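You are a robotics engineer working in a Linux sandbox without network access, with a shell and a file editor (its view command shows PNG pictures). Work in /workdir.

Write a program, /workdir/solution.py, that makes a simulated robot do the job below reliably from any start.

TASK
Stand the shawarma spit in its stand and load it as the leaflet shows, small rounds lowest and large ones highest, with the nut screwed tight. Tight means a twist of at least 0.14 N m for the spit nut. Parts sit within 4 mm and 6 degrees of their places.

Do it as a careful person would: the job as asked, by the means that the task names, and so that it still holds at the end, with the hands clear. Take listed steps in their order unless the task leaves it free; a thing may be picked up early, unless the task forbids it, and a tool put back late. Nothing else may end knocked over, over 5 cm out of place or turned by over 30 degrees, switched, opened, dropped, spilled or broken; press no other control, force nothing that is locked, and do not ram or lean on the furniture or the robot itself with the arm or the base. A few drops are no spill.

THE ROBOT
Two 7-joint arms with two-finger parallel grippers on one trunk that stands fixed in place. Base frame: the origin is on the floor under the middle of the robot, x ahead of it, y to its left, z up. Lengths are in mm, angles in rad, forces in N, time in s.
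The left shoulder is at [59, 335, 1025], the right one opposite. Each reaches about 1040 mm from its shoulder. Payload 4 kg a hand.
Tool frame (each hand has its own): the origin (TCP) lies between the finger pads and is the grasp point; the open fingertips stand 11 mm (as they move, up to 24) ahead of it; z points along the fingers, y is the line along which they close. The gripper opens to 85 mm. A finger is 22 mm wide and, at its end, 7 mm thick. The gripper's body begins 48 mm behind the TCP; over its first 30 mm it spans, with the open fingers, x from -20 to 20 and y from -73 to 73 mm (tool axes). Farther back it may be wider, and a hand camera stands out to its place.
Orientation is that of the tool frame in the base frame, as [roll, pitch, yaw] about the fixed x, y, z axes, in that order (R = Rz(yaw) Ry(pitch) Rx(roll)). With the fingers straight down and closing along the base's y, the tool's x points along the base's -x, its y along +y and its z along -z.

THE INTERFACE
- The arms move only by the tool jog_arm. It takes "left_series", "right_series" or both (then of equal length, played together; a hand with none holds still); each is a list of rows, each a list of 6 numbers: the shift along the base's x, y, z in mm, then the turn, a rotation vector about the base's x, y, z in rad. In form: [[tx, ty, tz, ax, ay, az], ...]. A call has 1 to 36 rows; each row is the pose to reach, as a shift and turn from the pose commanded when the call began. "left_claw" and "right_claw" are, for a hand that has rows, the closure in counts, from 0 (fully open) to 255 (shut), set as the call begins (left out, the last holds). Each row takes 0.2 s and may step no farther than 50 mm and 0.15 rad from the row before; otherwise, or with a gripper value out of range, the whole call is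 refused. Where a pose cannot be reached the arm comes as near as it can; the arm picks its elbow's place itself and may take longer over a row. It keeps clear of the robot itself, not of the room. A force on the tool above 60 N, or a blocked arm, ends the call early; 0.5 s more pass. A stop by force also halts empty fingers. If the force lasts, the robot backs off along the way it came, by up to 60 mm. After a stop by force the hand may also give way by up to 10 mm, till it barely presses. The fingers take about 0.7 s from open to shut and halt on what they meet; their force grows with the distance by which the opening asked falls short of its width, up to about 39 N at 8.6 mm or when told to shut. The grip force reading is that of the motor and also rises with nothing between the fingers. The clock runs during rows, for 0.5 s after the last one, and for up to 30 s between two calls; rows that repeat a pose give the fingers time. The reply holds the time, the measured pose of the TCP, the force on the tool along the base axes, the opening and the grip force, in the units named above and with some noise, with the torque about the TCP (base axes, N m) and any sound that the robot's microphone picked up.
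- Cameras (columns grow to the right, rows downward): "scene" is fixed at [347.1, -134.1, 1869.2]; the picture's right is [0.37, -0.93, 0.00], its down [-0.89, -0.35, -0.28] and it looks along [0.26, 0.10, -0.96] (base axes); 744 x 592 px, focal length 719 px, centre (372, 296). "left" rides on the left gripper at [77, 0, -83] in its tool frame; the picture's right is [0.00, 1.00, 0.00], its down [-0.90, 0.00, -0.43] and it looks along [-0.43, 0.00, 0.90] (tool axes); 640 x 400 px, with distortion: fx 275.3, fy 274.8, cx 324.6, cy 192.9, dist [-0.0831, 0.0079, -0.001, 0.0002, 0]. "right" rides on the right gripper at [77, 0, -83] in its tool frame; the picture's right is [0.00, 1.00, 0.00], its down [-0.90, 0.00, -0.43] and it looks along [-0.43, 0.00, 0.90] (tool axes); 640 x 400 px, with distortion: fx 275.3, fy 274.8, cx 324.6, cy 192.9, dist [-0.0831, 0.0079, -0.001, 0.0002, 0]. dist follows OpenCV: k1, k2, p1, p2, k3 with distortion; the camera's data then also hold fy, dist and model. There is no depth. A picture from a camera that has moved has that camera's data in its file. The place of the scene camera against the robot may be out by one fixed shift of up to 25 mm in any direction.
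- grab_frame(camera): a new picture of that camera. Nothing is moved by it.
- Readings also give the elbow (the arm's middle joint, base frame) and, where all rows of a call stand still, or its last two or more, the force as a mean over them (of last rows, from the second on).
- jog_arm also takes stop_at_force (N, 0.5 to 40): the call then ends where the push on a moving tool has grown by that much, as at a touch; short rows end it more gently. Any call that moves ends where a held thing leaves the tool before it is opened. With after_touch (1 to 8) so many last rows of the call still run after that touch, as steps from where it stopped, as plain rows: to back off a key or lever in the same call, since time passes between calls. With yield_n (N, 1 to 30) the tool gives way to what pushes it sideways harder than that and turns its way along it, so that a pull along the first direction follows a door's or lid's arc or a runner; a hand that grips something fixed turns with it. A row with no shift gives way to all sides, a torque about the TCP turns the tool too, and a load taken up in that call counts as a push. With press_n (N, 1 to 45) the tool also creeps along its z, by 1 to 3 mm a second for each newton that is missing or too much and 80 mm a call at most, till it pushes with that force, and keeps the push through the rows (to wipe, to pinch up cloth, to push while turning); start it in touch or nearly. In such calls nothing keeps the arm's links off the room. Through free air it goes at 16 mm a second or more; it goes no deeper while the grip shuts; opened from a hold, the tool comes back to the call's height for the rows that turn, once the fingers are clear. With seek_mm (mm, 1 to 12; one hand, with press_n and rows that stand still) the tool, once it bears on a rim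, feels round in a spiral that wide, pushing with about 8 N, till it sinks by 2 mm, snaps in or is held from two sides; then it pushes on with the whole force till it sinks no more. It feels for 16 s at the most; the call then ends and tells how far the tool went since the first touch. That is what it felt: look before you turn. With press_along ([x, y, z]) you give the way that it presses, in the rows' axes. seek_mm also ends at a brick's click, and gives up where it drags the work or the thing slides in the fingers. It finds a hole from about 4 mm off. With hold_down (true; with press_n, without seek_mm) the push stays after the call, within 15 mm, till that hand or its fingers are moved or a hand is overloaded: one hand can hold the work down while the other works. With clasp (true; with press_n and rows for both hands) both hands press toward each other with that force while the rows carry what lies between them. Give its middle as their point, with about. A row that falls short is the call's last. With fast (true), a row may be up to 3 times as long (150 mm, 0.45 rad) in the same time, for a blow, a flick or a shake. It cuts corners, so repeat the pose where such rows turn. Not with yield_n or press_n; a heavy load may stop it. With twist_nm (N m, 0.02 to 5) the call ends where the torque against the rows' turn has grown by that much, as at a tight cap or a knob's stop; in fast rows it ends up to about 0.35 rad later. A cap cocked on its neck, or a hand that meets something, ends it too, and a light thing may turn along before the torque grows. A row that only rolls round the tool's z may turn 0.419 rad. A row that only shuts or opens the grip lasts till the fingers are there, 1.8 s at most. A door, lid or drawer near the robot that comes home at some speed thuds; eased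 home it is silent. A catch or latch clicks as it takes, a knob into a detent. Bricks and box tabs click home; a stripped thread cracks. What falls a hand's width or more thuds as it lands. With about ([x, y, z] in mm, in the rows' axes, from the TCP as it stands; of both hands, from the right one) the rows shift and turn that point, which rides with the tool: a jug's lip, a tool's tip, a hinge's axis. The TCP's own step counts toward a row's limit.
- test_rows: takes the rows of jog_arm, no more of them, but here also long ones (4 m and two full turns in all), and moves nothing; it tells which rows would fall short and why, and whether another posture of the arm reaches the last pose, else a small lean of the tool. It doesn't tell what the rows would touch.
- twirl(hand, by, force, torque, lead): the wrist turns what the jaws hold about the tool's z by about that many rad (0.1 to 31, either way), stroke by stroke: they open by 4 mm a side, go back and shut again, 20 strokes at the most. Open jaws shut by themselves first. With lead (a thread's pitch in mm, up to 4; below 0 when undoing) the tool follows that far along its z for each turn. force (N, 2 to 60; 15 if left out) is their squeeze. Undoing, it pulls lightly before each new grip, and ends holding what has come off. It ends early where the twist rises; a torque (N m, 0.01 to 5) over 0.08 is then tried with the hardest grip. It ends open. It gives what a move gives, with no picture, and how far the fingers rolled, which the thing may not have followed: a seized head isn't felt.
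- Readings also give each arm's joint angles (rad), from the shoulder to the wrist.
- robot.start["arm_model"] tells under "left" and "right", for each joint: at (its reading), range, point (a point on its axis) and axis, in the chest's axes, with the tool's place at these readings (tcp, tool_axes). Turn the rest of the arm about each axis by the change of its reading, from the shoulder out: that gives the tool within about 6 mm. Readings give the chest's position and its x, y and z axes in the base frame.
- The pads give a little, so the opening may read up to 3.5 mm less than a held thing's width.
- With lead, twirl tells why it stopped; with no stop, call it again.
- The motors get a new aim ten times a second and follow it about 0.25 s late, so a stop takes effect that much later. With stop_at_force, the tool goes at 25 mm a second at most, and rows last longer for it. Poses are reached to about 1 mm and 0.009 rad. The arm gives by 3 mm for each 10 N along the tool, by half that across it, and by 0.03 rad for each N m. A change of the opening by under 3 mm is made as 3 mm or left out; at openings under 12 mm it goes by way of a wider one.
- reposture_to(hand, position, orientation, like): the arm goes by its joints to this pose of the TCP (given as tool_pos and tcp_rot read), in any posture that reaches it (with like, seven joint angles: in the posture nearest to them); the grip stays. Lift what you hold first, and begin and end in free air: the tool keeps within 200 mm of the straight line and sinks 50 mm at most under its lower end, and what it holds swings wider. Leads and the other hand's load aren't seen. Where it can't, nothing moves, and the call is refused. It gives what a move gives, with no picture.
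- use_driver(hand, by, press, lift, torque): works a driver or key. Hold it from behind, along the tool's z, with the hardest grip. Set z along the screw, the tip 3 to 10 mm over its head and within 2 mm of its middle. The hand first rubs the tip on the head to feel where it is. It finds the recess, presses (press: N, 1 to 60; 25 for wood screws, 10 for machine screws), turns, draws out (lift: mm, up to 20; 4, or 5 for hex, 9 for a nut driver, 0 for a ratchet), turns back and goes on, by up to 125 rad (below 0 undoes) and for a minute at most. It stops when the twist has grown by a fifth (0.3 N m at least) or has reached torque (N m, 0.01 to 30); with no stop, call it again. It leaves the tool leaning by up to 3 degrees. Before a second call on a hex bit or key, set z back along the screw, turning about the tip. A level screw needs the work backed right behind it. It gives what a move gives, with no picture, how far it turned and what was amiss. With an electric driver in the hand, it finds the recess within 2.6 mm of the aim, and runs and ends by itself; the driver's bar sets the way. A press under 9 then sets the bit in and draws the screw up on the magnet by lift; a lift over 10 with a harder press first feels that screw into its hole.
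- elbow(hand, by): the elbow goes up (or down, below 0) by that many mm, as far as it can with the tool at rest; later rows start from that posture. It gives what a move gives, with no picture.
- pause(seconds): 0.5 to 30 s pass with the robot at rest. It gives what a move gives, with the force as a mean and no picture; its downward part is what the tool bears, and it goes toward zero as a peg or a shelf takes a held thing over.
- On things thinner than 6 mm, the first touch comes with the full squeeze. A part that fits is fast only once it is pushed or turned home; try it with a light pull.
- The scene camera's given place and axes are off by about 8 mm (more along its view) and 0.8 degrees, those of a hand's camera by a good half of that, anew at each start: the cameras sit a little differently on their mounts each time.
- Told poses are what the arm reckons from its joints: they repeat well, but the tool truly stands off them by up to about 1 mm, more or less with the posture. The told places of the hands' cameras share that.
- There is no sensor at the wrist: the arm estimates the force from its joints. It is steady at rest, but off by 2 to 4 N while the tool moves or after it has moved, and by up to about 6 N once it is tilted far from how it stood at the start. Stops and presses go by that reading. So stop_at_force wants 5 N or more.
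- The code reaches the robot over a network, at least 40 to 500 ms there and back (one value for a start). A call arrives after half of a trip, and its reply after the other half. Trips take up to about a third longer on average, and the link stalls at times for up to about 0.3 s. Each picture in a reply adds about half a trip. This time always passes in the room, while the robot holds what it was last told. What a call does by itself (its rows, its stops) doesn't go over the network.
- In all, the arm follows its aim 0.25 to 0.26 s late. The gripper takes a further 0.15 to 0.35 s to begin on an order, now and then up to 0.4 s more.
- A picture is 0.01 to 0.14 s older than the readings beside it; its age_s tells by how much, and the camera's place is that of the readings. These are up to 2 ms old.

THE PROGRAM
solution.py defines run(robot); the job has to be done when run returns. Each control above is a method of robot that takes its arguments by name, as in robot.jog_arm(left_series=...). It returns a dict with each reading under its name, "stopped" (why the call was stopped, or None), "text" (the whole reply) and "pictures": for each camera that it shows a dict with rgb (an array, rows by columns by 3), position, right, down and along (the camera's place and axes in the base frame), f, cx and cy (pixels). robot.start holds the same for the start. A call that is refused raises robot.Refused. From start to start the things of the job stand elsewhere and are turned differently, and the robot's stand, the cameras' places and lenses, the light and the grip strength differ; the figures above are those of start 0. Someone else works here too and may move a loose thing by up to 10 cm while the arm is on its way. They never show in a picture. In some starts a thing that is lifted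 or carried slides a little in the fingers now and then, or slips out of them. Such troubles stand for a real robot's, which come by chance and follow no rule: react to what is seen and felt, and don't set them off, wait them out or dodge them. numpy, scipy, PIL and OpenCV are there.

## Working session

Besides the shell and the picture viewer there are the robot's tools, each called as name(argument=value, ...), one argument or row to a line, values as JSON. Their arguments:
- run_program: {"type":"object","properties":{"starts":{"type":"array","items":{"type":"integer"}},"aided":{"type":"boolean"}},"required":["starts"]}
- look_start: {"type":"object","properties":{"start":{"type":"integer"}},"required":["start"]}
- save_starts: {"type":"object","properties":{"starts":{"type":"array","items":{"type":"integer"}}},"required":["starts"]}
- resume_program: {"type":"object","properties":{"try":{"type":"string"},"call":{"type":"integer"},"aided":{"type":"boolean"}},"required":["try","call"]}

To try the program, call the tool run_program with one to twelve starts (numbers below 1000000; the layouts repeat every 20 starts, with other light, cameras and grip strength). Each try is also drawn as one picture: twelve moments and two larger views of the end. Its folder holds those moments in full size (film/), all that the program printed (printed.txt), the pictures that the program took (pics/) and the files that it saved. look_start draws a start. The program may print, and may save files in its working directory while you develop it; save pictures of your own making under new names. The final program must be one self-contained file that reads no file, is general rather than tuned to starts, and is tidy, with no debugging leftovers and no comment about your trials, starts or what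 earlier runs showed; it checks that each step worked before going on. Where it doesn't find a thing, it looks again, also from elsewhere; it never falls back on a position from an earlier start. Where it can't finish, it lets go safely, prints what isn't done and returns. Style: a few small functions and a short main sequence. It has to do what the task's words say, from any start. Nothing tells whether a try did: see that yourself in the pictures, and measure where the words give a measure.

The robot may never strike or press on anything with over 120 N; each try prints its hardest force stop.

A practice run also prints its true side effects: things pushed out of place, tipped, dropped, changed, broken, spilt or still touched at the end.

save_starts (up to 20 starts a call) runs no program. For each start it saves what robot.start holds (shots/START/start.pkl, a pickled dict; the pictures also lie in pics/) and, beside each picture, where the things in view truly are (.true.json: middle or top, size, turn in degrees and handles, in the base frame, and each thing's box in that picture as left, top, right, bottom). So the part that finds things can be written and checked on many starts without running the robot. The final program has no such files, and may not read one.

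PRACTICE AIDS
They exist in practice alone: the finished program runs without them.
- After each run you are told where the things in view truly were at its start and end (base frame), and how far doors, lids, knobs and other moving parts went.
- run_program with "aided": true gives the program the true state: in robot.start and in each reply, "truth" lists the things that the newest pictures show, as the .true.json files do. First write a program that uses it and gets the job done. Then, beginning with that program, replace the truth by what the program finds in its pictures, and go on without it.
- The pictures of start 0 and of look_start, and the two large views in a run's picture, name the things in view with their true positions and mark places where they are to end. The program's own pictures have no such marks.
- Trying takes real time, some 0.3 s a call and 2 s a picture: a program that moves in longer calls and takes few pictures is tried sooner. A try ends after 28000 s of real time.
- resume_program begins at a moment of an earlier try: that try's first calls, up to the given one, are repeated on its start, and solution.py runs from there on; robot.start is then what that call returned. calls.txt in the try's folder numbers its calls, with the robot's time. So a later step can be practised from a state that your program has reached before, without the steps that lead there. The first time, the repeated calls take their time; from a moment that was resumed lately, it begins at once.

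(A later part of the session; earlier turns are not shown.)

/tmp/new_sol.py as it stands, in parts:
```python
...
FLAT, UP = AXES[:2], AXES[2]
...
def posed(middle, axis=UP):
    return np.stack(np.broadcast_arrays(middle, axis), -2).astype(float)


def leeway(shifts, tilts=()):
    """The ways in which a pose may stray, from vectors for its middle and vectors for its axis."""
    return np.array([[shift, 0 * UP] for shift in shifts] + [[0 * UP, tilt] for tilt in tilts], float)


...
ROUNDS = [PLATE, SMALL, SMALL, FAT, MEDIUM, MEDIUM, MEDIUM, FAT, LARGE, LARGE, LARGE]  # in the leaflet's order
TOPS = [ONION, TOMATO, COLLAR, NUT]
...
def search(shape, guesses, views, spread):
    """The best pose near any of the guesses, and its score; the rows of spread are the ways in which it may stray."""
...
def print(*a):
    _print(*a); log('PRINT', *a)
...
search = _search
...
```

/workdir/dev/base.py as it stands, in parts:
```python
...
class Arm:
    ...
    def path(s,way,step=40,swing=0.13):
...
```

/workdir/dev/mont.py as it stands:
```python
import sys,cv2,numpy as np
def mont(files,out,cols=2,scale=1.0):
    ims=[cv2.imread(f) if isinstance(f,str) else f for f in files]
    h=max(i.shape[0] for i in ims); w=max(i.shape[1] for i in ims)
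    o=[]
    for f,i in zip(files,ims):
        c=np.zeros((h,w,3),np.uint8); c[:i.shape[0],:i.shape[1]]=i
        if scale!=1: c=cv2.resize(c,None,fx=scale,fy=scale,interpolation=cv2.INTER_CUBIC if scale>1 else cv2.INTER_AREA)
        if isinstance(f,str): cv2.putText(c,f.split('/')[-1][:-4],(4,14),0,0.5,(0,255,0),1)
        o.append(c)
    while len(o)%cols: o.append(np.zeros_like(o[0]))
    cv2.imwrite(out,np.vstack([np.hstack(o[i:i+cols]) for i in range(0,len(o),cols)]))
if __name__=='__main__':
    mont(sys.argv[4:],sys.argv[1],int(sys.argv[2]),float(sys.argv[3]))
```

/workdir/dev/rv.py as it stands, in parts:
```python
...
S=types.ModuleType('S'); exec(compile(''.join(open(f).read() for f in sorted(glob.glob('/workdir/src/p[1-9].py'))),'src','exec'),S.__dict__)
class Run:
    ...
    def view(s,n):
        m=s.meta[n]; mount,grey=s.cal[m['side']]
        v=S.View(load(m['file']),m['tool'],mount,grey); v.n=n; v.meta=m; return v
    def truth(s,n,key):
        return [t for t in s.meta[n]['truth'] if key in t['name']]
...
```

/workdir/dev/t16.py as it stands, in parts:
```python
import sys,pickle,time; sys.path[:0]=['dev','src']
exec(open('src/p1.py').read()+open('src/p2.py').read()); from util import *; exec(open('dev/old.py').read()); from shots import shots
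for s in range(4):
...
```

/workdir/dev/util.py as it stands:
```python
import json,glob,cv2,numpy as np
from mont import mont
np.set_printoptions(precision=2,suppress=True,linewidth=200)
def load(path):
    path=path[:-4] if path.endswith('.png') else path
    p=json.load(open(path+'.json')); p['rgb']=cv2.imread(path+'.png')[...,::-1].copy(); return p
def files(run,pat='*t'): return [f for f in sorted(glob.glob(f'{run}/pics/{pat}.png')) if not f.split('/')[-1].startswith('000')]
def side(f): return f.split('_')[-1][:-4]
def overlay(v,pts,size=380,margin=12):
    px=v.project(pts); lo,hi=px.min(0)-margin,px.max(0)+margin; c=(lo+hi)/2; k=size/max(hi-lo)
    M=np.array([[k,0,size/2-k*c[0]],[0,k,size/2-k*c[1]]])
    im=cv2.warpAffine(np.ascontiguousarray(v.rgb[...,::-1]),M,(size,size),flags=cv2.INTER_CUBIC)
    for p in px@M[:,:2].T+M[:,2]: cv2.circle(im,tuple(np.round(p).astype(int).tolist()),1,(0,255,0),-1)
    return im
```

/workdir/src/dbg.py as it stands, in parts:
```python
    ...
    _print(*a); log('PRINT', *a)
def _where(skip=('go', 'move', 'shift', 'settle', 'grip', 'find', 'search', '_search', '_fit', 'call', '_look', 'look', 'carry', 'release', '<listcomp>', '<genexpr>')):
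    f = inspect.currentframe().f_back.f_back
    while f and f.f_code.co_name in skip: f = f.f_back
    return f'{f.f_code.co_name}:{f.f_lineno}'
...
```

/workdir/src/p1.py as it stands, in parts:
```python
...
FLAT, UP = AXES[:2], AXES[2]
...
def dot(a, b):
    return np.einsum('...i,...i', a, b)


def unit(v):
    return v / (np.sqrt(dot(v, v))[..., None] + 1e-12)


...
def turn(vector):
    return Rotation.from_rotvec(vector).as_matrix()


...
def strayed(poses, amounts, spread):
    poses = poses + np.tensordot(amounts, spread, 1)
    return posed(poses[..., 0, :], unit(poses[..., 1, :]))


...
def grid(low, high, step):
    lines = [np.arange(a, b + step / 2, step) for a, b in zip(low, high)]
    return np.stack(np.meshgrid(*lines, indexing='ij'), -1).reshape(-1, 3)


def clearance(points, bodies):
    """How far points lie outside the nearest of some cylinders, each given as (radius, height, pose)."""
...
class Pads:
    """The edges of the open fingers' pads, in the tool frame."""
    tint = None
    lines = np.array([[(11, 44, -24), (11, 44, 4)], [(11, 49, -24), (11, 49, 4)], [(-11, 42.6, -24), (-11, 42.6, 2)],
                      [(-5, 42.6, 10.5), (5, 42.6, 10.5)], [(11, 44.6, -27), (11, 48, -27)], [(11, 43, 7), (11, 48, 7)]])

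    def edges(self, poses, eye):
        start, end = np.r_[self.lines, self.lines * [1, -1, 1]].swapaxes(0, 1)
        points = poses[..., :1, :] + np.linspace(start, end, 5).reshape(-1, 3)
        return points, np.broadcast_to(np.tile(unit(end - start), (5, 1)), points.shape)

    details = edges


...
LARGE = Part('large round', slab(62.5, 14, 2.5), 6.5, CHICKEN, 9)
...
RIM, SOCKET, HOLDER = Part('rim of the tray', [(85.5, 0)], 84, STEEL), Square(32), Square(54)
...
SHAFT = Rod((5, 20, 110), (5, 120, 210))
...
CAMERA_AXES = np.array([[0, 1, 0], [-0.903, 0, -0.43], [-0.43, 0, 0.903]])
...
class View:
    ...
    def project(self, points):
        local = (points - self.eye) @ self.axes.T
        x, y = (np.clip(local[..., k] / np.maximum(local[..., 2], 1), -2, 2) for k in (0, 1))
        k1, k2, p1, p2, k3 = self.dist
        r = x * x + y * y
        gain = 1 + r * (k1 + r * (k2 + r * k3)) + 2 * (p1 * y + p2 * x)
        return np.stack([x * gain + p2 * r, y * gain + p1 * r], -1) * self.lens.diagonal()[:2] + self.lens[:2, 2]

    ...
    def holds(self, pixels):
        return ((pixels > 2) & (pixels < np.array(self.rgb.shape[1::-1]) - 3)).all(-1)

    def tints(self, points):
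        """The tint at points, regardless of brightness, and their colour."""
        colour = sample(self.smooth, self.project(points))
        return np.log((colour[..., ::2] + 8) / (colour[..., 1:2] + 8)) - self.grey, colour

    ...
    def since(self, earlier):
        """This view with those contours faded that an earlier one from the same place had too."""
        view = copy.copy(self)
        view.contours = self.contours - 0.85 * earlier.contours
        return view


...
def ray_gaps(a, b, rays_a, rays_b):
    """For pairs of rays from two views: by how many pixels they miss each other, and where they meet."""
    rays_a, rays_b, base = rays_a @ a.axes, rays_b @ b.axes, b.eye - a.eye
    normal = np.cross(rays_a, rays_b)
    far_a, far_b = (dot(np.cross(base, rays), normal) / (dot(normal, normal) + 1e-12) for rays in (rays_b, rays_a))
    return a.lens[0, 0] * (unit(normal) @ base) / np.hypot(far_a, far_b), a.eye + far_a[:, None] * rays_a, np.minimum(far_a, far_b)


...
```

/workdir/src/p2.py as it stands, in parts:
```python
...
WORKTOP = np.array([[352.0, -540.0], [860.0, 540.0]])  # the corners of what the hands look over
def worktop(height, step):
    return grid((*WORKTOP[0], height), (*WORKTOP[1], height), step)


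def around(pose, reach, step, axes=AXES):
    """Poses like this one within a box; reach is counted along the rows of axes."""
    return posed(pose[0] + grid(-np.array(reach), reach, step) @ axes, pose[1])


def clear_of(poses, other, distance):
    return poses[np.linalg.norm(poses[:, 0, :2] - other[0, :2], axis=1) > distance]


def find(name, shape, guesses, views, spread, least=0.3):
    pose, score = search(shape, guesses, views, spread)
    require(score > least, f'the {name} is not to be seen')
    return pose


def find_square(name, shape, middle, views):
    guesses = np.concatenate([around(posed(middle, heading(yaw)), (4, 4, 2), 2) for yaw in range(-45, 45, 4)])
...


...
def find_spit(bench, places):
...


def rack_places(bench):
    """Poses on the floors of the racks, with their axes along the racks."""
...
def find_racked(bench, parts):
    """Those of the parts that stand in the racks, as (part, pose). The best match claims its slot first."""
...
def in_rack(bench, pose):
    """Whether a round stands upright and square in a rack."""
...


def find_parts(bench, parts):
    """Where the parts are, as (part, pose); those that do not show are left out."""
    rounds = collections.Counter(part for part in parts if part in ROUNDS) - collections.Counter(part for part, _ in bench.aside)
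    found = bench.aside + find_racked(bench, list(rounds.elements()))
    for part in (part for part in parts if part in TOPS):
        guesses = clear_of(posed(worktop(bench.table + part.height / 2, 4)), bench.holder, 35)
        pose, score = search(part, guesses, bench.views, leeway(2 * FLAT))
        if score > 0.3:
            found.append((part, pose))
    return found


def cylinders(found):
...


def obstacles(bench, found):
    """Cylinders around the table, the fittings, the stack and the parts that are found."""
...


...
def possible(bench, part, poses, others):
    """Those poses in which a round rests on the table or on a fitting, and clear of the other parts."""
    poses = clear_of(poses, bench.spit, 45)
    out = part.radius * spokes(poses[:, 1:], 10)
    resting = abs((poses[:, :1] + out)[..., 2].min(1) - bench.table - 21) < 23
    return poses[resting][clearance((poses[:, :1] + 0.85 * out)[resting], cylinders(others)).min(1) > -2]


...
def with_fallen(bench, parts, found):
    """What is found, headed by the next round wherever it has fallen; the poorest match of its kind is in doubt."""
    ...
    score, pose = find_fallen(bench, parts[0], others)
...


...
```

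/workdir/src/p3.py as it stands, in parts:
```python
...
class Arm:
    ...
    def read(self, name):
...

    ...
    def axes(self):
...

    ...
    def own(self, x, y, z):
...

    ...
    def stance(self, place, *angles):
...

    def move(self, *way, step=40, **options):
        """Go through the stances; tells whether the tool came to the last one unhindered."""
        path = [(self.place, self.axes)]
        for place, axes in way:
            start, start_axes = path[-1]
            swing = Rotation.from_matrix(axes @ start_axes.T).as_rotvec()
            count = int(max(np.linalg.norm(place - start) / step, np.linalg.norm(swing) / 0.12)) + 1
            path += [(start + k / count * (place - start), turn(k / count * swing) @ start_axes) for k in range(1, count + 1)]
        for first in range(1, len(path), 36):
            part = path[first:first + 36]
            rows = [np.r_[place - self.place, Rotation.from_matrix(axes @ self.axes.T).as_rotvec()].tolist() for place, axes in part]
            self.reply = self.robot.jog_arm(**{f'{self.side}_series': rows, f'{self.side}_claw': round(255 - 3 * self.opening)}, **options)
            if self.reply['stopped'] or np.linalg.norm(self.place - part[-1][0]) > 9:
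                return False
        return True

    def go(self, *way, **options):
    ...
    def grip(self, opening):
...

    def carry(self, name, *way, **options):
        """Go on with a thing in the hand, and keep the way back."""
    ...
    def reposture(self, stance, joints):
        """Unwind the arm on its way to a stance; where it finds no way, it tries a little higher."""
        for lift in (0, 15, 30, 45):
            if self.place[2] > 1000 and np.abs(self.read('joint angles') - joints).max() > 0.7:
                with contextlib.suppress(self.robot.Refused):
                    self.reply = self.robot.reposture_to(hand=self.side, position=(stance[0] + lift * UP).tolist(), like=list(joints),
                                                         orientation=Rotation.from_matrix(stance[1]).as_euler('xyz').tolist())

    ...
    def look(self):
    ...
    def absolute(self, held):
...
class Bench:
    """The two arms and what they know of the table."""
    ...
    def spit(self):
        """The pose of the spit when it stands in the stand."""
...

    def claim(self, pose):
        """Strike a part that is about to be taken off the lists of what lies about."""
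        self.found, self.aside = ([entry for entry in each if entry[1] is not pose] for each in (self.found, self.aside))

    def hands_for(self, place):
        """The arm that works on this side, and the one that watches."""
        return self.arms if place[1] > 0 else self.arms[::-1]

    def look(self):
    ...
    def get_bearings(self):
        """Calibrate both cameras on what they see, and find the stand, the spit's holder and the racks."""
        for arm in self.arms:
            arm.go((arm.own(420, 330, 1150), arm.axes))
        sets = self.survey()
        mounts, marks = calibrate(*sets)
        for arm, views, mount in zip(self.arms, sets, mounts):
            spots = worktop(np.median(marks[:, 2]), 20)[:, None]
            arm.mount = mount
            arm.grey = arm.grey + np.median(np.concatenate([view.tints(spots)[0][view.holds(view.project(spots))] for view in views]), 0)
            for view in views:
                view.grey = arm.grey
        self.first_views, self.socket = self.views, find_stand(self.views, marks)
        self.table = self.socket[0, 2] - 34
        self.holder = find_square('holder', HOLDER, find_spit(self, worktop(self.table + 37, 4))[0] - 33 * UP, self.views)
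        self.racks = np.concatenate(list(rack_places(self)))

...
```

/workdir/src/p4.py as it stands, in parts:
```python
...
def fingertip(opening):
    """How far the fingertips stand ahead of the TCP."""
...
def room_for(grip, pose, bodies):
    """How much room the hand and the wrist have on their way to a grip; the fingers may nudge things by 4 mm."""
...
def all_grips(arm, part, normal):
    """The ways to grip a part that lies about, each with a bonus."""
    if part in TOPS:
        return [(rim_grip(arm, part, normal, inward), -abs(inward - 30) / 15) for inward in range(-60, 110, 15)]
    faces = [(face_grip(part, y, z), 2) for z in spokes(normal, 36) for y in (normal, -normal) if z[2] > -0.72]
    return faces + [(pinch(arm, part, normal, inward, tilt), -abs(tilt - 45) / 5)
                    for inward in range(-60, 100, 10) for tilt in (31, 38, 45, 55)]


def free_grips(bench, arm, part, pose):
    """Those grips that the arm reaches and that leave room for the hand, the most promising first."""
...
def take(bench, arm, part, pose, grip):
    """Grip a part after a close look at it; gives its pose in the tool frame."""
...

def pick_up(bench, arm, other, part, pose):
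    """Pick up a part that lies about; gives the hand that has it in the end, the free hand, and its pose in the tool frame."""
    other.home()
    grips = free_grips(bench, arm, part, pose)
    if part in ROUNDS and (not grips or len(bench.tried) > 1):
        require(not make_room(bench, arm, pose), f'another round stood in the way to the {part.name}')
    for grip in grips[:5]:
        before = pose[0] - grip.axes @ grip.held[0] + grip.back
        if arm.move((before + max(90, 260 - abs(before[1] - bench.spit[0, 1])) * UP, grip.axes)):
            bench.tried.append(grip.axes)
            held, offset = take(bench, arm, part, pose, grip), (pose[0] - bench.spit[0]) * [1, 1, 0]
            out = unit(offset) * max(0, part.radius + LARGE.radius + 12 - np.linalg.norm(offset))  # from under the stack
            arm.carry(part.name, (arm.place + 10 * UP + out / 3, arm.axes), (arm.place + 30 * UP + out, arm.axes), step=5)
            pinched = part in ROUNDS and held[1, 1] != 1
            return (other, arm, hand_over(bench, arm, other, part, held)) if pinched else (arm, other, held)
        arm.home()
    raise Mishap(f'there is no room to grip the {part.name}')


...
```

```bash
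cd /workdir && grep -n -B14 'PRINT the medium round is not to be seen' runs/039_start0/log.txt | cut -c1-200; grep -n -B22 -m1 'PRINT the fingers missed the small round' runs/039_start14/log.txt | cut -c1-220; cat dev/rv.py
```

```text
229- 232  518.7 jog bring:976              r [ 710.1 -148.5  869.4] F [-3.  1. -2.] w 13.3 11.8 q [ 0.7  0.9  0.4  2.  -0.4 -0.8 -0.2] 
230- 233  520.9 jog bring:983              r [ 710.2 -148.3 1049.9] F [-2.  0. -2.] w 13.3 11.1 q [ 0.9  0.5  0.7  1.9 -0.6 -0.3  0.1] 
231- 234  524.7 jog bring:983              r [ 631.9 -186.2 1031.5] F [-3. -2.  0.] w 13.3 11.5 q [ 0.7  1.   1.   2.4  0.4 -1.8  0.8] 
232- 235  527.1 jog bring:983              r [ 583.   -57.3 1026.1] F [-3. -1. -1.] w 13.3 11.5 q [ 1.1  0.9  0.9  2.4  0.  -1.6  0.9] 
233-     see find_held:533      medium round [ 631.2  -30.  1026. ] [ 0. -0.  1.] score 0.45 [236, 237] 0.4s true [631.0, -32.0, 1026.0] tilt 0 err [0.2 2.  0. ]
234- 238  530.2 jog thread:997             r [ 582.5  -56.5 1027.1] F [-3. -1. -2.] w 13.3 12.1 q [ 1.1  0.9  0.9  2.4  0.  -1.6  0.9] 
235- 239  531.9 jog thread:998             r [ 642.   -27.8 1024.9] F [-3. -2. -0.] w 13.3 11.7 q [ 1.1  0.9  0.9  2.2  0.  -1.4  0.9] 
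236- 240  535.1 jog thread:999             r [641.3 -28.  979.6] F [-4.  0.  0.] w 13.3 11.4 q [ 1.1  1.1  0.8  2.2 -0.1 -1.5  0.9] 
237- 241  540.3 jog lay:1016               r [641.1 -28.  872. ] F [-2. -1.  0.] w 13.3 11.4 q [ 1.   1.3  0.7  2.1 -0.3 -1.6  0.9] 
238- 242  541.8 jog lay:1017               r [641.  -27.9 872.4] F [-2. -0. -0.] w 30.4 0.0 q [ 1.   1.3  0.7  2.1 -0.3 -1.6  0.9] 
239- 243  543.5 jog lay:1017               r [601.4 -48.3 872.9] F [-3. -1.  1.] w 30.4 0.0 q [ 1.   1.4  0.7  2.2 -0.3 -1.8  0.8] 
240-     see on_stack:547       medium round [688.4   0.  848.5] [0. 0. 1.] score 0.56 [244, 245] 0.2s true [689.0, -1.0, 849.0] tilt 0 err [-0.6  1.  -0.5]
241- 246  546.5 jog load:1036              r [ 591.6 -148.4  872. ] F [-2. -1.  1.] w 30.4 0.1 q [ 0.9  1.6  0.9  2.4 -0.3 -2.   0.5] 
242-LOADED 5 medium round
243:PRINT the medium round is not to be seen
457-     found large round [759.8 332.  808.3] [0. 1. 0.]
458-     found medium round [ 759.  -148.7  798.3] [0. 1. 0.]
459-     found large round [759.3 147.7 808.3] [0. 1. 0.]
460-     found fat round [758.5 193.8 793.3] [0. 1. 0.]
461-     found onion half [565.3 -52.9 749.8] [0. 0. 1.]
462-     found tomato [ 501.9 -218.1  756.8] [0. 0. 1.]
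463-     found top collar [ 640.1 -207.3  745.8] [0. 0. 1.]
464-     found spit nut [548.8 228.1 747.3] [0. 0. 1.]
465-     see find_fallen:497    small round [537.4 367.2 784.4] [ 0.21 -0.98  0.01] score 0.60 [355, 357] 4.5s true [538.0, 367.0, 784.0] tilt 90 err [-0.6  0.2  0.4]
466-     see find_fallen:498    small round [537.4 367.2 784.3] [ 0.21 -0.98  0.01] score 0.61 [355, 357] 0.4s true [538.0, 367.0, 784.0] tilt 90 err [-0.6  0.2  0.3]
467-     see find_fallen:497    small round [ 791.7 -245.1  788.2] [-0.02 -1.   -0.03] score 0.27 [372, 374] 6.0s true [760.0, -286.0, 789.0] tilt 90 err [31.7 40.9 -0.8]
468-     see find_fallen:498    small round [ 786.1 -243.9  789.4] [-0.01 -1.   -0.07] score 0.64 [372, 374] 0.5s true [760.0, -286.0, 789.0] tilt 90 err [26.1 42.1  0.4]
469-FALLEN small round [537.4 367.2 784.3] [ 0.21 -0.98  0.01] true ([538.0, 367.0, 784.0], 90) 
470-PICK small round [537.4 367.2 784.3] [ 0.21 -0.98  0.01] true ([538.0, 367.0, 784.0], 90) 20
471-GRIP pinch [ 0.47  0.82 -0.32] [ 0.81 -0.55 -0.22] room 24 of 20
472- 387  936.5 jog pick_up:957            l [552.3 316.3 905.3] F [ 1. -6. -0.] w 84.8 0.0 q [ 1.4  1.6  1.6  1.9 -0.6  0.6  0.7] 
473- 388  937.8 jog take:890               l [553.7 314.1 905.1] F [ 1. -4.  0.] w 48.8 0.1 q [ 1.4  1.6  1.6  1.9 -0.6  0.7  0.7] 
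474- 389  942.0 jog take:891               l [553.5 314.9 814.2] F [ 1. -2. -0.] w 48.8 0.0 q [ 1.4  1.8  1.5  1.9 -0.7  0.7  0.6] 
475-     see find_again:515     small round [538.2 364.3 784.3] [ 0.21 -0.98  0.01] score 0.53 [390] 0.1s true [538.0, 367.0, 784.0] tilt 90 err [ 0.2 -2.7  0.3]
476- 391  943.0 jog take:899               l [554.4 312.2 814.7] F [ 1. -3. -0.] w 48.8 0.0 q [ 1.4  1.8  1.4  1.9 -0.7  0.6  0.6] 
477- 392  945.0 jog take:900               l [546.2 346.1 814.9] F [ 1. -4. -1.] w 48.8 0.3 q [ 1.4  1.7  1.4  1.9 -0.7  0.5  0.6] 
478- 393  946.2 jog take:902               l [546.  346.1 814.9] F [ 1. -4. -1.] w 30.8 0.0 q [ 1.4  1.7  1.4  1.9 -0.7  0.5  0.6] 
479:PRINT the fingers missed the small round
"""Offline access to the views of a run."""
import sys,pickle,glob,types,numpy as np,cv2
sys.path.insert(0,'/workdir/dev')
from util import load,overlay
from mont import mont
S=types.ModuleType('S'); exec(compile(''.join(open(f).read() for f in sorted(glob.glob('/workdir/src/p[1-9].py'))),'src','exec'),S.__dict__)
class Run:
    def __init__(s,name):
        s.dir='/workdir/runs/'+name; d=pickle.load(open(s.dir+'/views.pkl','rb')); s.cal=d['cal']
        fs=[f for f in glob.glob(s.dir+'/pics/*.png') if not f.split('/')[-1].startswith('000_')]
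        fs.sort(key=lambda f:int(f.split('/')[-1].split('_')[0]))
        s.meta={v['n']:dict(v,file=f) for v,f in zip(d['views'],fs)}
        assert all(m['side'] in m['file'] for m in s.meta.values())
    def view(s,n):
        m=s.meta[n]; mount,grey=s.cal[m['side']]
        v=S.View(load(m['file']),m['tool'],mount,grey); v.n=n; v.meta=m; return v
    def truth(s,n,key):
        return [t for t in s.meta[n]['truth'] if key in t['name']]
    def show(s,ns,out='/workdir/v/a.png',cols=2,scale=1.3):
        mont([s.meta[n]['file'] for n in ns],out,cols,scale)
```

```bash
cd /workdir && python3 - <<'EOF'
import re
p2=open('src/p2.py').read(); p3=open('src/p3.py').read(); p4=open('src/p4.py').read()
old=p2[p2.index('def find_parts'):p2.index("    for part in (part for part in parts if part in TOPS)")]
new='''def find_aside(bench):
    """Those rounds that still lie where they were set aside, as (part, pose)."""
    matches = [(part, *search(part, around(pose, (30, 30, 0), 2), bench.views, leeway(FLAT))) for part, pose in bench.aside]
    return [(part, pose) for part, pose, score in matches if score > 0.3]


def find_parts(bench, parts):
    """Where the parts are, as (part, pose); those that do not show are left out."""
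    bench.aside = find_aside(bench)
    missing = collections.Counter(parts) - collections.Counter(part for part, _ in bench.aside)
    found = bench.aside + find_racked(bench, [part for part in missing.elements() if part in ROUNDS])
'''
p2=p2.replace(old,new)
old='''    poses = clear_of(poses, bench.spit, 45)
    out = part.radius'''
new='''    poses = clear_of(poses, bench.spit, 45)
    for other, pose in bench.aside:
        poses = clear_of(poses, pose, other.radius + 20)
    out = part.radius'''
assert old in p2; p2=p2.replace(old,new)
old=p3[p3.index('    def claim'):p3.index('    def hands_for')]
new='''    def claim(self, pose):
        """Strike a part that is about to be taken off the list of what lies about."""
        self.found = [entry for entry in self.found if entry[1] is not pose]

'''
p3=p3.replace(old,new)
old="-abs(tilt - 45) / 5)"
assert old in p4; p4=p4.replace(old,"5 * (normal[2] - 1) - abs(tilt - 45) / 5)")
open('src/p2.py','w').write(p2); open('src/p3.py','w').write(p3); open('src/p4.py','w').write(p4)
EOF
cat > dev/g5.py <<'EOF'
# offline: aside refit and plate search on the surveys of run 039
import sys,re,time,glob; sys.path.insert(0,'dev')
from rv import *
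np.set_printoptions(precision=1,suppress=True,linewidth=200)
class Rob: start={}
def surveys(R):
    ns=[n for n,m in R.meta.items() if m['where'].startswith('survey')]
    return [ns[i:i+14] for i in range(0,len(ns),14)]
def views(R,ns): return [R.view(n) for pair in zip(ns[:7],ns[7:]) for n in pair]
for name,aside,which in (('039_start15',[(S.FAT,(540,-480)),(S.MEDIUM,(540,480))],(1,7)),('039_start14',[(S.FAT,(540,-480)),(S.SMALL,(540,480))],(1,6,11)),('039_start0',[(S.LARGE,(540,-480)),(S.MEDIUM,(540,480))],(1,3))):
    R=Run(name); SS=surveys(R)
    b=S.Bench(Rob()); b.first_views=b.views=views(R,SS[0])
    b.socket=S.find_square('stand',S.SOCKET,np.array([690,0,774.]),b.views); b.table=b.socket[0,2]-34; b.holder=S.posed([625,170,744]); b.racks=np.concatenate(list(S.rack_places(b)))
    for k in which:
        b.views=views(R,SS[k]); b.aside=[(p,S.posed([*xy,b.table+7])) for p,xy in aside]
        print(name,k,[(p.name,*(lambda r:(r[0][0],round(r[1],2)))(S.search(p,S.around(pose,(30,30,0),2),b.views,S.leeway(S.FLAT)))) for p,pose in b.aside])
        if k==1 and name!='039_start0':
            parts=S.ROUNDS+S.TOPS; F=S.find_parts(b,parts); print([(p.name[:3],at[0,1].round()) for p,at in F])
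            F=S.with_fallen(b,parts,F); print(F[0][0].name,F[0][1],R.truth(SS[k][-1],'foot')[:1])
            b.found=F[1:]; G=S.free_grips(b,b.right,S.PLATE,F[0][1]); print(len(G),[(g.held[1,1]==1,g.axes[:,2],S.room_for(g,F[0][1],S.obstacles(b,b.found)).round()) for g in G[:2]])
EOF
time python3 dev/g5.py
```

```text
039_start15 1 [('fat round', array([ 534.9, -480.1,  746.4]), np.float64(0.54)), ('medium round', array([526.1, 494.1, 746.4]), np.float64(0.45))]
[('fat', np.float64(-480.0)), ('med', np.float64(494.0)), ('sma', np.float64(287.0)), ('lar', np.float64(-241.0)), ('sma', np.float64(-287.0)), ('med', np.float64(-379.0)), ('lar', np.float64(148.0)), ('lar', np.float64(333.0)), ('fat', np.float64(195.0)), ('med', np.float64(-142.0)), ('oni', np.float64(-159.0)), ('tom', np.float64(-117.0)), ('top', np.float64(-244.0)), ('spi', np.float64(263.0))]
foot plate [[ 763.  -174.7  801.9]
 [  -0.    -0.8    0.5]] [{'name': 'foot plate', 'centre': [764.0, -173.0, 801.0], 'size': [82.0, 82.0, 6.0], 'yaw': -126.0, 'tilt': 56, 'foot_top_z': [755.0, 847.0]}]
1 [(np.True_, array([ 1. , -0.2, -0.2]), np.float64(-1.0))]
039_start15 7 [('fat round', array([ 509.9, -507.5,  746.4]), np.float64(0.02)), ('medium round', array([508.6, 498.5, 746.4]), np.float64(0.0))]
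039_start14 1 [('fat round', array([ 523.1, -483.2,  746.8]), np.float64(0.53)), ('small round', array([531.6, 487.3, 746.8]), np.float64(0.46))]
[('fat', np.float64(-483.0)), ('sma', np.float64(487.0)), ('lar', np.float64(-241.0)), ('med', np.float64(240.0)), ('sma', np.float64(-287.0)), ('med', np.float64(-379.0)), ('lar', np.float64(332.0)), ('lar', np.float64(147.0)), ('med', np.float64(-149.0)), ('fat', np.float64(194.0)), ('foo', np.float64(-195.0)), ('oni', np.float64(-53.0)), ('tom', np.float64(-218.0)), ('top', np.float64(-207.0)), ('spi', np.float64(228.0))]
fat round [[ 523.1 -483.2  746.8]
 [   0.     0.     1. ]] [{'name': 'foot plate', 'centre': [774.0, -194.0, 788.0], 'size': [82.0, 82.0, 6.0], 'yaw': -180.0, 'tilt': 90, 'foot_top_z': [730.0, 846.0]}]
66 [(np.False_, array([ 0.7,  0.1, -0.7]), np.float64(8.0)), (np.False_, array([ 0.7,  0.2, -0.7]), np.float64(8.0))]
039_start14 6 [('fat round', array([ 523.1, -482.9,  746.8]), np.float64(0.53)), ('small round', array([505.8, 446.6, 746.8]), np.float64(0.03))]
039_start14 11 [('fat round', array([ 510.6, -474.4,  746.8]), np.float64(0.02)), ('small round', array([542. , 474.5, 746.8]), np.float64(0.24))]
039_start0 1 [('large round', array([ 527.1, -481.6,  746.2]), np.float64(0.54)), ('medium round', array([528.6, 491.1, 746.2]), np.float64(0.44))]
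039_start0 3 [('large round', array([ 573.8, -509.3,  746.2]), np.float64(0.0)), ('medium round', array([508. , 482. , 746.2]), np.float64(0.0))]
real	0m45.743s
user	0m44.170s
sys	0m1.188s
```

```bash
cd /workdir && for f in src/p[1-4].py; do awk -v f=$f 'length>124 {print f":"NR": ("length") "$0}' $f; done
```

```text
src/p1.py:209: (128)         flow = cv2.GaussianBlur(np.dstack([dot(dx, dx) - dot(dy, dy), 2 * dot(dx, dy), dot(dx, dx) + dot(dy, dy)]), (0, 0), 1.2)
src/p1.py:327: (131)     return a.lens[0, 0] * (unit(normal) @ base) / np.hypot(far_a, far_b), a.eye + far_a[:, None] * rays_a, np.minimum(far_a, far_b)
src/p1.py:335: (128)         flat = cv2.undistortPointsIter(np.array([[spot.pt] for spot in spots]), view.lens, view.dist, None, None, (3, 30, 1e-9))
src/p1.py:338: (133)         pairs = [(p.queryIdx, p.trainIdx) for p, q in cv2.BFMatcher().knnMatch(looks_a, looks_b, 2) if p.distance < 0.7 * q.distance]
src/p1.py:347: (138)     picture = dict(views[0].picture, rgb=np.median([view.rgb for view in views], 0), **dict(zip(('right', 'down', 'along'), CAMERA_AXES)))
src/p2.py:104: (126)     return [(radius, 2 * height, posed(np.r_[pose[0, :2], bench.table])) for radius, height, pose in posts] + cylinders(found)
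src/p2.py:109: (134)     spots = grid((*WORKTOP[0] - [0, 80], bench.table + part.height / 2), (*WORKTOP[1] + [100, 80], bench.table + part.radius + 30), 5)
src/p2.py:132: (136)     draws = (posed(spots + random.uniform(-2.5, 2.5, spots.shape), unit(random.normal(0, [1, 1, 1.5], spots.shape))) for _ in range(80))
src/p2.py:137: (135)             pose, novelty = search(shape, near, [view.since(first) for view, first in zip(views, bench.first_views[index::2])], spread)
src/p2.py:155: (133)         return find(part.name, shape, clear_of(around(pose, (110, 110, 0), 2.5), bench.holder, 35), [arm.look()], leeway(1.5 * FLAT))
src/p2.py:159: (128)     guesses = strayed(pose, np.array(list(itertools.product(range(-10, 11), range(-5, 6), range(-3, 4), range(-4, 5)))), spread)
src/p2.py:172: (136)         guesses, views, spread = around(pose, (15, 0, 15), 1, frame), bench.look(), leeway(frame * [[1], [0.3], [1]], 0.02 * frame[::2])
src/p3.py:58: (126)             path += [(start + k / count * (place - start), turn(k / count * swing) @ start_axes) for k in range(1, count + 1)]
src/p3.py:61: (133)             rows = [np.r_[place - self.place, Rotation.from_matrix(axes @ self.axes.T).as_rotvec()].tolist() for place, axes in part]
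src/p3.py:62: (139)             self.reply = self.robot.jog_arm(**{f'{self.side}_series': rows, f'{self.side}_claw': round(255 - 3 * self.opening)}, **options)
src/p3.py:110: (134)                     self.reply = self.robot.reposture_to(hand=self.side, position=(stance[0] + lift * UP).tolist(), like=list(joints),
src/p3.py:111: (126)                                                          orientation=Rotation.from_matrix(stance[1]).as_euler('xyz').tolist())
src/p3.py:185: (137)             arm.grey = arm.grey + np.median(np.concatenate([view.tints(spots)[0][view.holds(view.project(spots))] for view in views]), 0)
src/p4.py:91: (129)     """A grip on a lying round, with the corner of the inner finger in its hole and the outer one, a little lower, at its rim."""
src/p4.py:94: (128)     middle = [-11, arm.sign * (opening / 2 + 3.5), fingertip(opening)] + (min(8, part.height) - part.height / 2) * normal @ axes
src/p4.py:105: (127)     return (clearance(pose[0] + way[:, None] + (points - grip.held[0]) @ grip.axes.T, bodies) + 4 * (points[:, 2] > -45)).min()
src/p4.py:173: (126)     spots = np.array([arm.own(x, y, bench.table + part.height / 2) for x in range(540, 661, 20) for y in range(260, 481, 20)])
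src/p4.py:186: (129)     racked = [(np.linalg.norm((at[0] - way)[:2]), part, at) for part, at in bench.found if part in ROUNDS and in_rack(bench, at)]
src/p4.py:195: (127)     """Pick up a part that lies about; gives the hand that has it in the end, the free hand, and its pose in the tool frame."""
src/p4.py:224: (131)         way = [(arm.place + (level - arm.absolute(held)[0]) * UP, arm.axes), (level + arm.own(-10, 160, 6) - axes @ held[0], axes)]
```

```bash
cd /workdir && rm -rf src_bak_040 && cp -r src src_bak_040 && for f in src/p[1-4].py; do awk -v f=$f 'length>120 && length<=124 {print f":"NR": ("length") "$0}' $f; done
```

```text
src/p1.py:96: (121)         self.name, self.profile, self.hole, self.tint, self.squeeze = name, np.array(profile, float), hole, tint, squeeze
src/p1.py:154: (121)                       [(-5, 42.6, 10.5), (5, 42.6, 10.5)], [(11, 44.6, -27), (11, 48, -27)], [(11, 43, 7), (11, 48, 7)]])
src/p1.py:182: (122) ASKEW = {PLATE: Part(PLATE.name, PLATE.profile, PLATE.hole, None)}  # steel that lies askew mirrors its neighbours' colour
src/p2.py:51: (124)             a, b, c, _ = np.c_[cv2.boxPoints(cv2.minAreaRect(spots[:, :2].astype(np.float32))), np.full(4, bench.table + 6)]
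src/p2.py:79: (124)     matches = [(part, *search(part, around(pose, (30, 30, 0), 2), bench.views, leeway(FLAT))) for part, pose in bench.aside]
src/p3.py:190: (122)         self.holder = find_square('holder', HOLDER, find_spit(self, worktop(self.table + 37, 4))[0] - 33 * UP, self.views)
src/p4.py:52: (122)         find('spit in the stand', SHAFT, around(bench.spit, (1, 1, 0), 1), bench.look(), leeway(0.5 * FLAT, 0.005 * FLAT))
src/p4.py:101: (122)     finger = np.r_[grid((-11, half, tip - 22), (11, half + 7, tip), 7.33), grid((-11, half, -44), (11, half + 11, 0), 11)]
src/p4.py:205: (121)             out = unit(offset) * max(0, part.radius + LARGE.radius + 12 - np.linalg.norm(offset))  # from under the stack
src/p4.py:206: (122)             arm.carry(part.name, (arm.place + 10 * UP + out / 3, arm.axes), (arm.place + 30 * UP + out, arm.axes), step=5)
```

```bash
cd /workdir && cat > /tmp/tidy.py <<'EOF'
def edit(path, pairs):
    s = open(path).read()
    for old, new in pairs:
        assert s.count(old) == 1, (path, s.count(old), old)
        s = s.replace(old, new)
    open(path, 'w').write(s)

edit('src/p1.py', [
("""        self.name, self.profile, self.hole, self.tint, self.squeeze = name, np.array(profile, float), hole, tint, squeeze
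""", """        self.name, self.hole, self.tint, self.squeeze = name, hole, tint, squeeze
        self.profile = np.array(profile, float)
"""),
("""    lines = np.array([[(11, 44, -24), (11, 44, 4)], [(11, 49, -24), (11, 49, 4)], [(-11, 42.6, -24), (-11, 42.6, 2)],
                      [(-5, 42.6, 10.5), (5, 42.6, 10.5)], [(11, 44.6, -27), (11, 48, -27)], [(11, 43, 7), (11, 48, 7)]])
""", """    lines = np.array([[(11, 44, -24), (11, 44, 4)], [(11, 49, -24), (11, 49, 4)],
                      [(-11, 42.6, -24), (-11, 42.6, 2)], [(-5, 42.6, 10.5), (5, 42.6, 10.5)],
                      [(11, 44.6, -27), (11, 48, -27)], [(11, 43, 7), (11, 48, 7)]])
"""),
("# steel that lies askew mirrors its neighbours' colour", "# tilted steel mirrors its neighbours' colour"),
("""        flow = cv2.GaussianBlur(np.dstack([dot(dx, dx) - dot(dy, dy), 2 * dot(dx, dy), dot(dx, dx) + dot(dy, dy)]), (0, 0), 1.2)
""", """        xx, xy, yy = dot(dx, dx), dot(dx, dy), dot(dy, dy)
        flow = cv2.GaussianBlur(np.dstack([xx - yy, 2 * xy, xx + yy]), (0, 0), 1.2)
"""),
("""    return a.lens[0, 0] * (unit(normal) @ base) / np.hypot(far_a, far_b), a.eye + far_a[:, None] * rays_a, np.minimum(far_a, far_b)
""", """    gap = a.lens[0, 0] * (unit(normal) @ base) / np.hypot(far_a, far_b)
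    return gap, a.eye + far_a[:, None] * rays_a, np.minimum(far_a, far_b)
"""),
('''"""For pairs of rays from two views: by how many pixels they miss each other, and where they meet."""''',
 '''"""For pairs of rays from two views: by how many pixels they miss each other, where they meet and how far off."""'''),
("""        flat = cv2.undistortPointsIter(np.array([[spot.pt] for spot in spots]), view.lens, view.dist, None, None, (3, 30, 1e-9))
""", """        pixels = np.array([[spot.pt] for spot in spots])
        flat = cv2.undistortPointsIter(pixels, view.lens, view.dist, None, None, (3, 30, 1e-9))
"""),
("""        pairs = [(p.queryIdx, p.trainIdx) for p, q in cv2.BFMatcher().knnMatch(looks_a, looks_b, 2) if p.distance < 0.7 * q.distance]
""", """        matches = cv2.BFMatcher().knnMatch(looks_a, looks_b, 2)
        pairs = [(best.queryIdx, best.trainIdx) for best, second in matches if best.distance < 0.7 * second.distance]
"""),
("""    picture = dict(views[0].picture, rgb=np.median([view.rgb for view in views], 0), **dict(zip(('right', 'down', 'along'), CAMERA_AXES)))
""", """    (right, down, along), rgb = CAMERA_AXES, np.median([view.rgb for view in views], 0)
    picture = dict(views[0].picture, rgb=rgb, right=right, down=down, along=along)
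"""),
])
edit('src/p2.py', [
("""            a, b, c, _ = np.c_[cv2.boxPoints(cv2.minAreaRect(spots[:, :2].astype(np.float32))), np.full(4, bench.table + 6)]
""", """            corners = cv2.boxPoints(cv2.minAreaRect(spots[:, :2].astype(np.float32)))
            a, b, c, _ = np.c_[corners, np.full(4, bench.table + 6)]
"""),
("""    matches = [(part, *search(part, around(pose, (30, 30, 0), 2), bench.views, leeway(FLAT))) for part, pose in bench.aside]
""", """    matches = [(part, *search(part, around(pose, (30, 30, 0), 2), bench.views, leeway(FLAT)))
               for part, pose in bench.aside]
"""),
("""    return [(radius, 2 * height, posed(np.r_[pose[0, :2], bench.table])) for radius, height, pose in posts] + cylinders(found)
""", """    fixed = [(radius, 2 * height, posed(np.r_[pose[0, :2], bench.table])) for radius, height, pose in posts]
    return fixed + cylinders(found)
"""),
("""    spots = grid((*WORKTOP[0] - [0, 80], bench.table + part.height / 2), (*WORKTOP[1] + [100, 80], bench.table + part.radius + 30), 5)
""", """    low, high = bench.table + part.height / 2, bench.table + part.radius + 30
    spots = grid((*WORKTOP[0] - [0, 80], low), (*WORKTOP[1] + [100, 80], high), 5)
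"""),
("""    draws = (posed(spots + random.uniform(-2.5, 2.5, spots.shape), unit(random.normal(0, [1, 1, 1.5], spots.shape))) for _ in range(80))
""", """    draws = (posed(spots + random.uniform(-2.5, 2.5, spots.shape), unit(random.normal(0, [1, 1, 1.5], spots.shape)))
             for _ in range(80))
"""),
("""            pose, novelty = search(shape, near, [view.since(first) for view, first in zip(views, bench.first_views[index::2])], spread)
""", """            changes = [view.since(first) for view, first in zip(views, bench.first_views[index::2])]
            pose, novelty = search(shape, near, changes, spread)
"""),
("""        return find(part.name, shape, clear_of(around(pose, (110, 110, 0), 2.5), bench.holder, 35), [arm.look()], leeway(1.5 * FLAT))
""", """        guesses = clear_of(around(pose, (110, 110, 0), 2.5), bench.holder, 35)
        return find(part.name, shape, guesses, [arm.look()], leeway(1.5 * FLAT))
"""),
("""    guesses = strayed(pose, np.array(list(itertools.product(range(-10, 11), range(-5, 6), range(-3, 4), range(-4, 5)))), spread)
    return find(part.name, shape, guesses, bench.look(), spread, 0.2)
""", """    amounts = np.array(list(itertools.product(range(-10, 11), range(-5, 6), range(-3, 4), range(-4, 5))))
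    return find(part.name, shape, strayed(pose, amounts, spread), bench.look(), spread, 0.2)
"""),
("""        guesses, views, spread = around(pose, (15, 0, 15), 1, frame), bench.look(), leeway(frame * [[1], [0.3], [1]], 0.02 * frame[::2])
""", """        guesses, views = around(pose, (15, 0, 15), 1, frame), bench.look()
        spread = leeway(frame * [[1], [0.3], [1]], 0.02 * frame[::2])
"""),
])
edit('src/p3.py', [
("""            path += [(start + k / count * (place - start), turn(k / count * swing) @ start_axes) for k in range(1, count + 1)]
""", """            shares = np.arange(1, count + 1) / count
            path += [(start + share * (place - start), turn(share * swing) @ start_axes) for share in shares]
"""),
("""            part = path[first:first + 36]
            rows = [np.r_[place - self.place, Rotation.from_matrix(axes @ self.axes.T).as_rotvec()].tolist() for place, axes in part]
            self.reply = self.robot.jog_arm(**{f'{self.side}_series': rows, f'{self.side}_claw': round(255 - 3 * self.opening)}, **options)
            if self.reply['stopped'] or np.linalg.norm(self.place - part[-1][0]) > 9:
                return False
        return True
""", """            if not self.jog(path[first:first + 36], options):
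                return False
        return True

    def jog(self, stances, options):
        rows = [np.r_[place - self.place, Rotation.from_matrix(axes @ self.axes.T).as_rotvec()].tolist()
                for place, axes in stances]
        orders = {f'{self.side}_series': rows, f'{self.side}_claw': round(255 - 3 * self.opening)}
        self.reply = self.robot.jog_arm(**orders, **options)
        return not self.reply['stopped'] and np.linalg.norm(self.place - stances[-1][0]) <= 9
"""),
("""        for lift in (0, 15, 30, 45):
""", """        place, angles = stance[0], Rotation.from_matrix(stance[1]).as_euler('xyz')
        for lift in (0, 15, 30, 45):
"""),
("""                    self.reply = self.robot.reposture_to(hand=self.side, position=(stance[0] + lift * UP).tolist(), like=list(joints),
                                                         orientation=Rotation.from_matrix(stance[1]).as_euler('xyz').tolist())
""", """                    self.reply = self.robot.reposture_to(hand=self.side, position=(place + lift * UP).tolist(),
                                                         orientation=angles.tolist(), like=list(joints))
"""),
("""            arm.mount = mount
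            arm.grey = arm.grey + np.median(np.concatenate([view.tints(spots)[0][view.holds(view.project(spots))] for view in views]), 0)
""", """            tints = np.concatenate([view.tints(spots)[0][view.holds(view.project(spots))] for view in views])
            arm.mount, arm.grey = mount, arm.grey + np.median(tints, 0)
"""),
("""        self.holder = find_square('holder', HOLDER, find_spit(self, worktop(self.table + 37, 4))[0] - 33 * UP, self.views)
""", """        spit = find_spit(self, worktop(self.table + 37, 4))
        self.holder = find_square('holder', HOLDER, spit[0] - 33 * UP, self.views)
"""),
])
edit('src/p4.py', [
("""        find('spit in the stand', SHAFT, around(bench.spit, (1, 1, 0), 1), bench.look(), leeway(0.5 * FLAT, 0.005 * FLAT))
""", """        upright = around(bench.spit, (1, 1, 0), 1)
        find('spit in the stand', SHAFT, upright, bench.look(), leeway(0.5 * FLAT, 0.005 * FLAT))
"""),
('''"""A grip on a lying round, with the corner of the inner finger in its hole and the outer one, a little lower, at its rim."""''',
 '''"""A grip on a lying round: the corner of the inner finger in its hole, the outer one, a bit lower, at its rim."""'''),
("""    middle = [-11, arm.sign * (opening / 2 + 3.5), fingertip(opening)] + (min(8, part.height) - part.height / 2) * normal @ axes
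""", """    corner = [-11, arm.sign * (opening / 2 + 3.5), fingertip(opening)]
    middle = corner + (min(8, part.height) - part.height / 2) * normal @ axes
"""),
("""    finger = np.r_[grid((-11, half, tip - 22), (11, half + 7, tip), 7.33), grid((-11, half, -44), (11, half + 11, 0), 11)]
""", """    finger = np.r_[grid((-11, half, tip - 22), (11, half + 7, tip), 7.33),
                   grid((-11, half, -44), (11, half + 11, 0), 11)]
"""),
("""    return (clearance(pose[0] + way[:, None] + (points - grip.held[0]) @ grip.axes.T, bodies) + 4 * (points[:, 2] > -45)).min()
""", """    swept = pose[0] + way[:, None] + (points - grip.held[0]) @ grip.axes.T
    return (clearance(swept, bodies) + 4 * (points[:, 2] > -45)).min()
"""),
("""    spots = np.array([arm.own(x, y, bench.table + part.height / 2) for x in range(540, 661, 20) for y in range(260, 481, 20)])
""", """    height = bench.table + part.height / 2
    spots = grid((540, 260, height), (660, 480, height), 20) * arm.own(1, 1, 1)
"""),
("""    racked = [(np.linalg.norm((at[0] - way)[:2]), part, at) for part, at in bench.found if part in ROUNDS and in_rack(bench, at)]
""", """    racked = [(np.linalg.norm((at[0] - way)[:2]), part, at)
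              for part, at in bench.found if part in ROUNDS and in_rack(bench, at)]
"""),
('''"""Pick up a part that lies about; gives the hand that has it in the end, the free hand, and its pose in the tool frame."""''',
 '''"""Pick up a part that lies about; gives the hand that has it, the free hand, and its pose in the tool frame."""'''),
("""            held, offset = take(bench, arm, part, pose, grip), (pose[0] - bench.spit[0]) * [1, 1, 0]
            out = unit(offset) * max(0, part.radius + LARGE.radius + 12 - np.linalg.norm(offset))  # from under the stack
            arm.carry(part.name, (arm.place + 10 * UP + out / 3, arm.axes), (arm.place + 30 * UP + out, arm.axes), step=5)
""", """            held = take(bench, arm, part, pose, grip)
            lift_clear(bench, arm, part, pose)
"""),
('''def pick_up(bench''', '''def lift_clear(bench, arm, part, pose):
    """Lift a gripped part off the table, and draw it out from under the stack."""
    offset = (pose[0] - bench.spit[0]) * [1, 1, 0]
    out = unit(offset) * max(0, part.radius + LARGE.radius + 12 - np.linalg.norm(offset))
    arm.carry(part.name, (arm.place + 10 * UP + out / 3, arm.axes), (arm.place + 30 * UP + out, arm.axes), step=5)


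def pick_up(bench'''),
("""        way = [(arm.place + (level - arm.absolute(held)[0]) * UP, arm.axes), (level + arm.own(-10, 160, 6) - axes @ held[0], axes)]
""", """        way = [(arm.place + (level - arm.absolute(held)[0]) * UP, arm.axes),
               (level + arm.own(-10, 160, 6) - axes @ held[0], axes)]
"""),
])
EOF
python3 /tmp/tidy.py && sed -i "s/skip=('go', 'move',/skip=('jog', 'go', 'move',/" src/dbg.py && dev/mk.sh final && awk 'length>120 {print NR": "length}' solution.py; python3 - <<'EOF'
import ast,builtins,symtable,re
src=open('/workdir/solution.py').read()
t=ast.parse(src)
names=[n.id for n in ast.walk(t) if isinstance(n,ast.Name) and isinstance(n.ctx,ast.Load)]+[n.attr for n in ast.walk(t) if isinstance(n,ast.Attribute) and isinstance(n.ctx,ast.Load)]
defs=[n.name for n in ast.walk(t) if isinstance(n,(ast.FunctionDef,ast.ClassDef))]
top=[n.id for s in t.body if isinstance(s,ast.Assign) for n in ast.walk(s) if isinstance(n,ast.Name) and isinstance(n.ctx,ast.Store)]
print('unused',[d for d in defs+top if d not in names and not d.startswith('__')])
st=symtable.symtable(src,'s','exec'); G={s.get_name() for s in st.get_symbols() if s.is_assigned() or s.is_imported()}|set(dir(builtins))
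def walk(tb):
    for s in tb.get_symbols():
        if s.is_global() and s.get_name() not in G: print('undefined',tb.get_name(),s.get_name())
    for c in tb.get_children(): walk(c)
walk(st)
EOF
python3 dev/g4.py | head -3
```

```text
1173 solution.py
unused ['run']
undefined top self
0 onion [573. -98.] False n12 h30 r8 | tomat [ 617. -236.] False n12 h30 r11 | top c [ 499. -260.] False n8 h45 r5 | spit  [649. 282.] False n12 h30 r4
1 onion [ 647. -208.] False n12 h30 r10 | tomat [ 535. -126.] False n12 h30 r13 | top c [ 566. -214.] False n12 h30 r7 | spit  [549. 191.] False n12 h30 r6
10 onion [ 578. -140.] False n12 h30 r10 | tomat [ 626. -268.] False n12 h30 r13 | top c [ 641. -353.] False n12 h30 r7 | spit  [538. 272.] False n12 h30 r6
```

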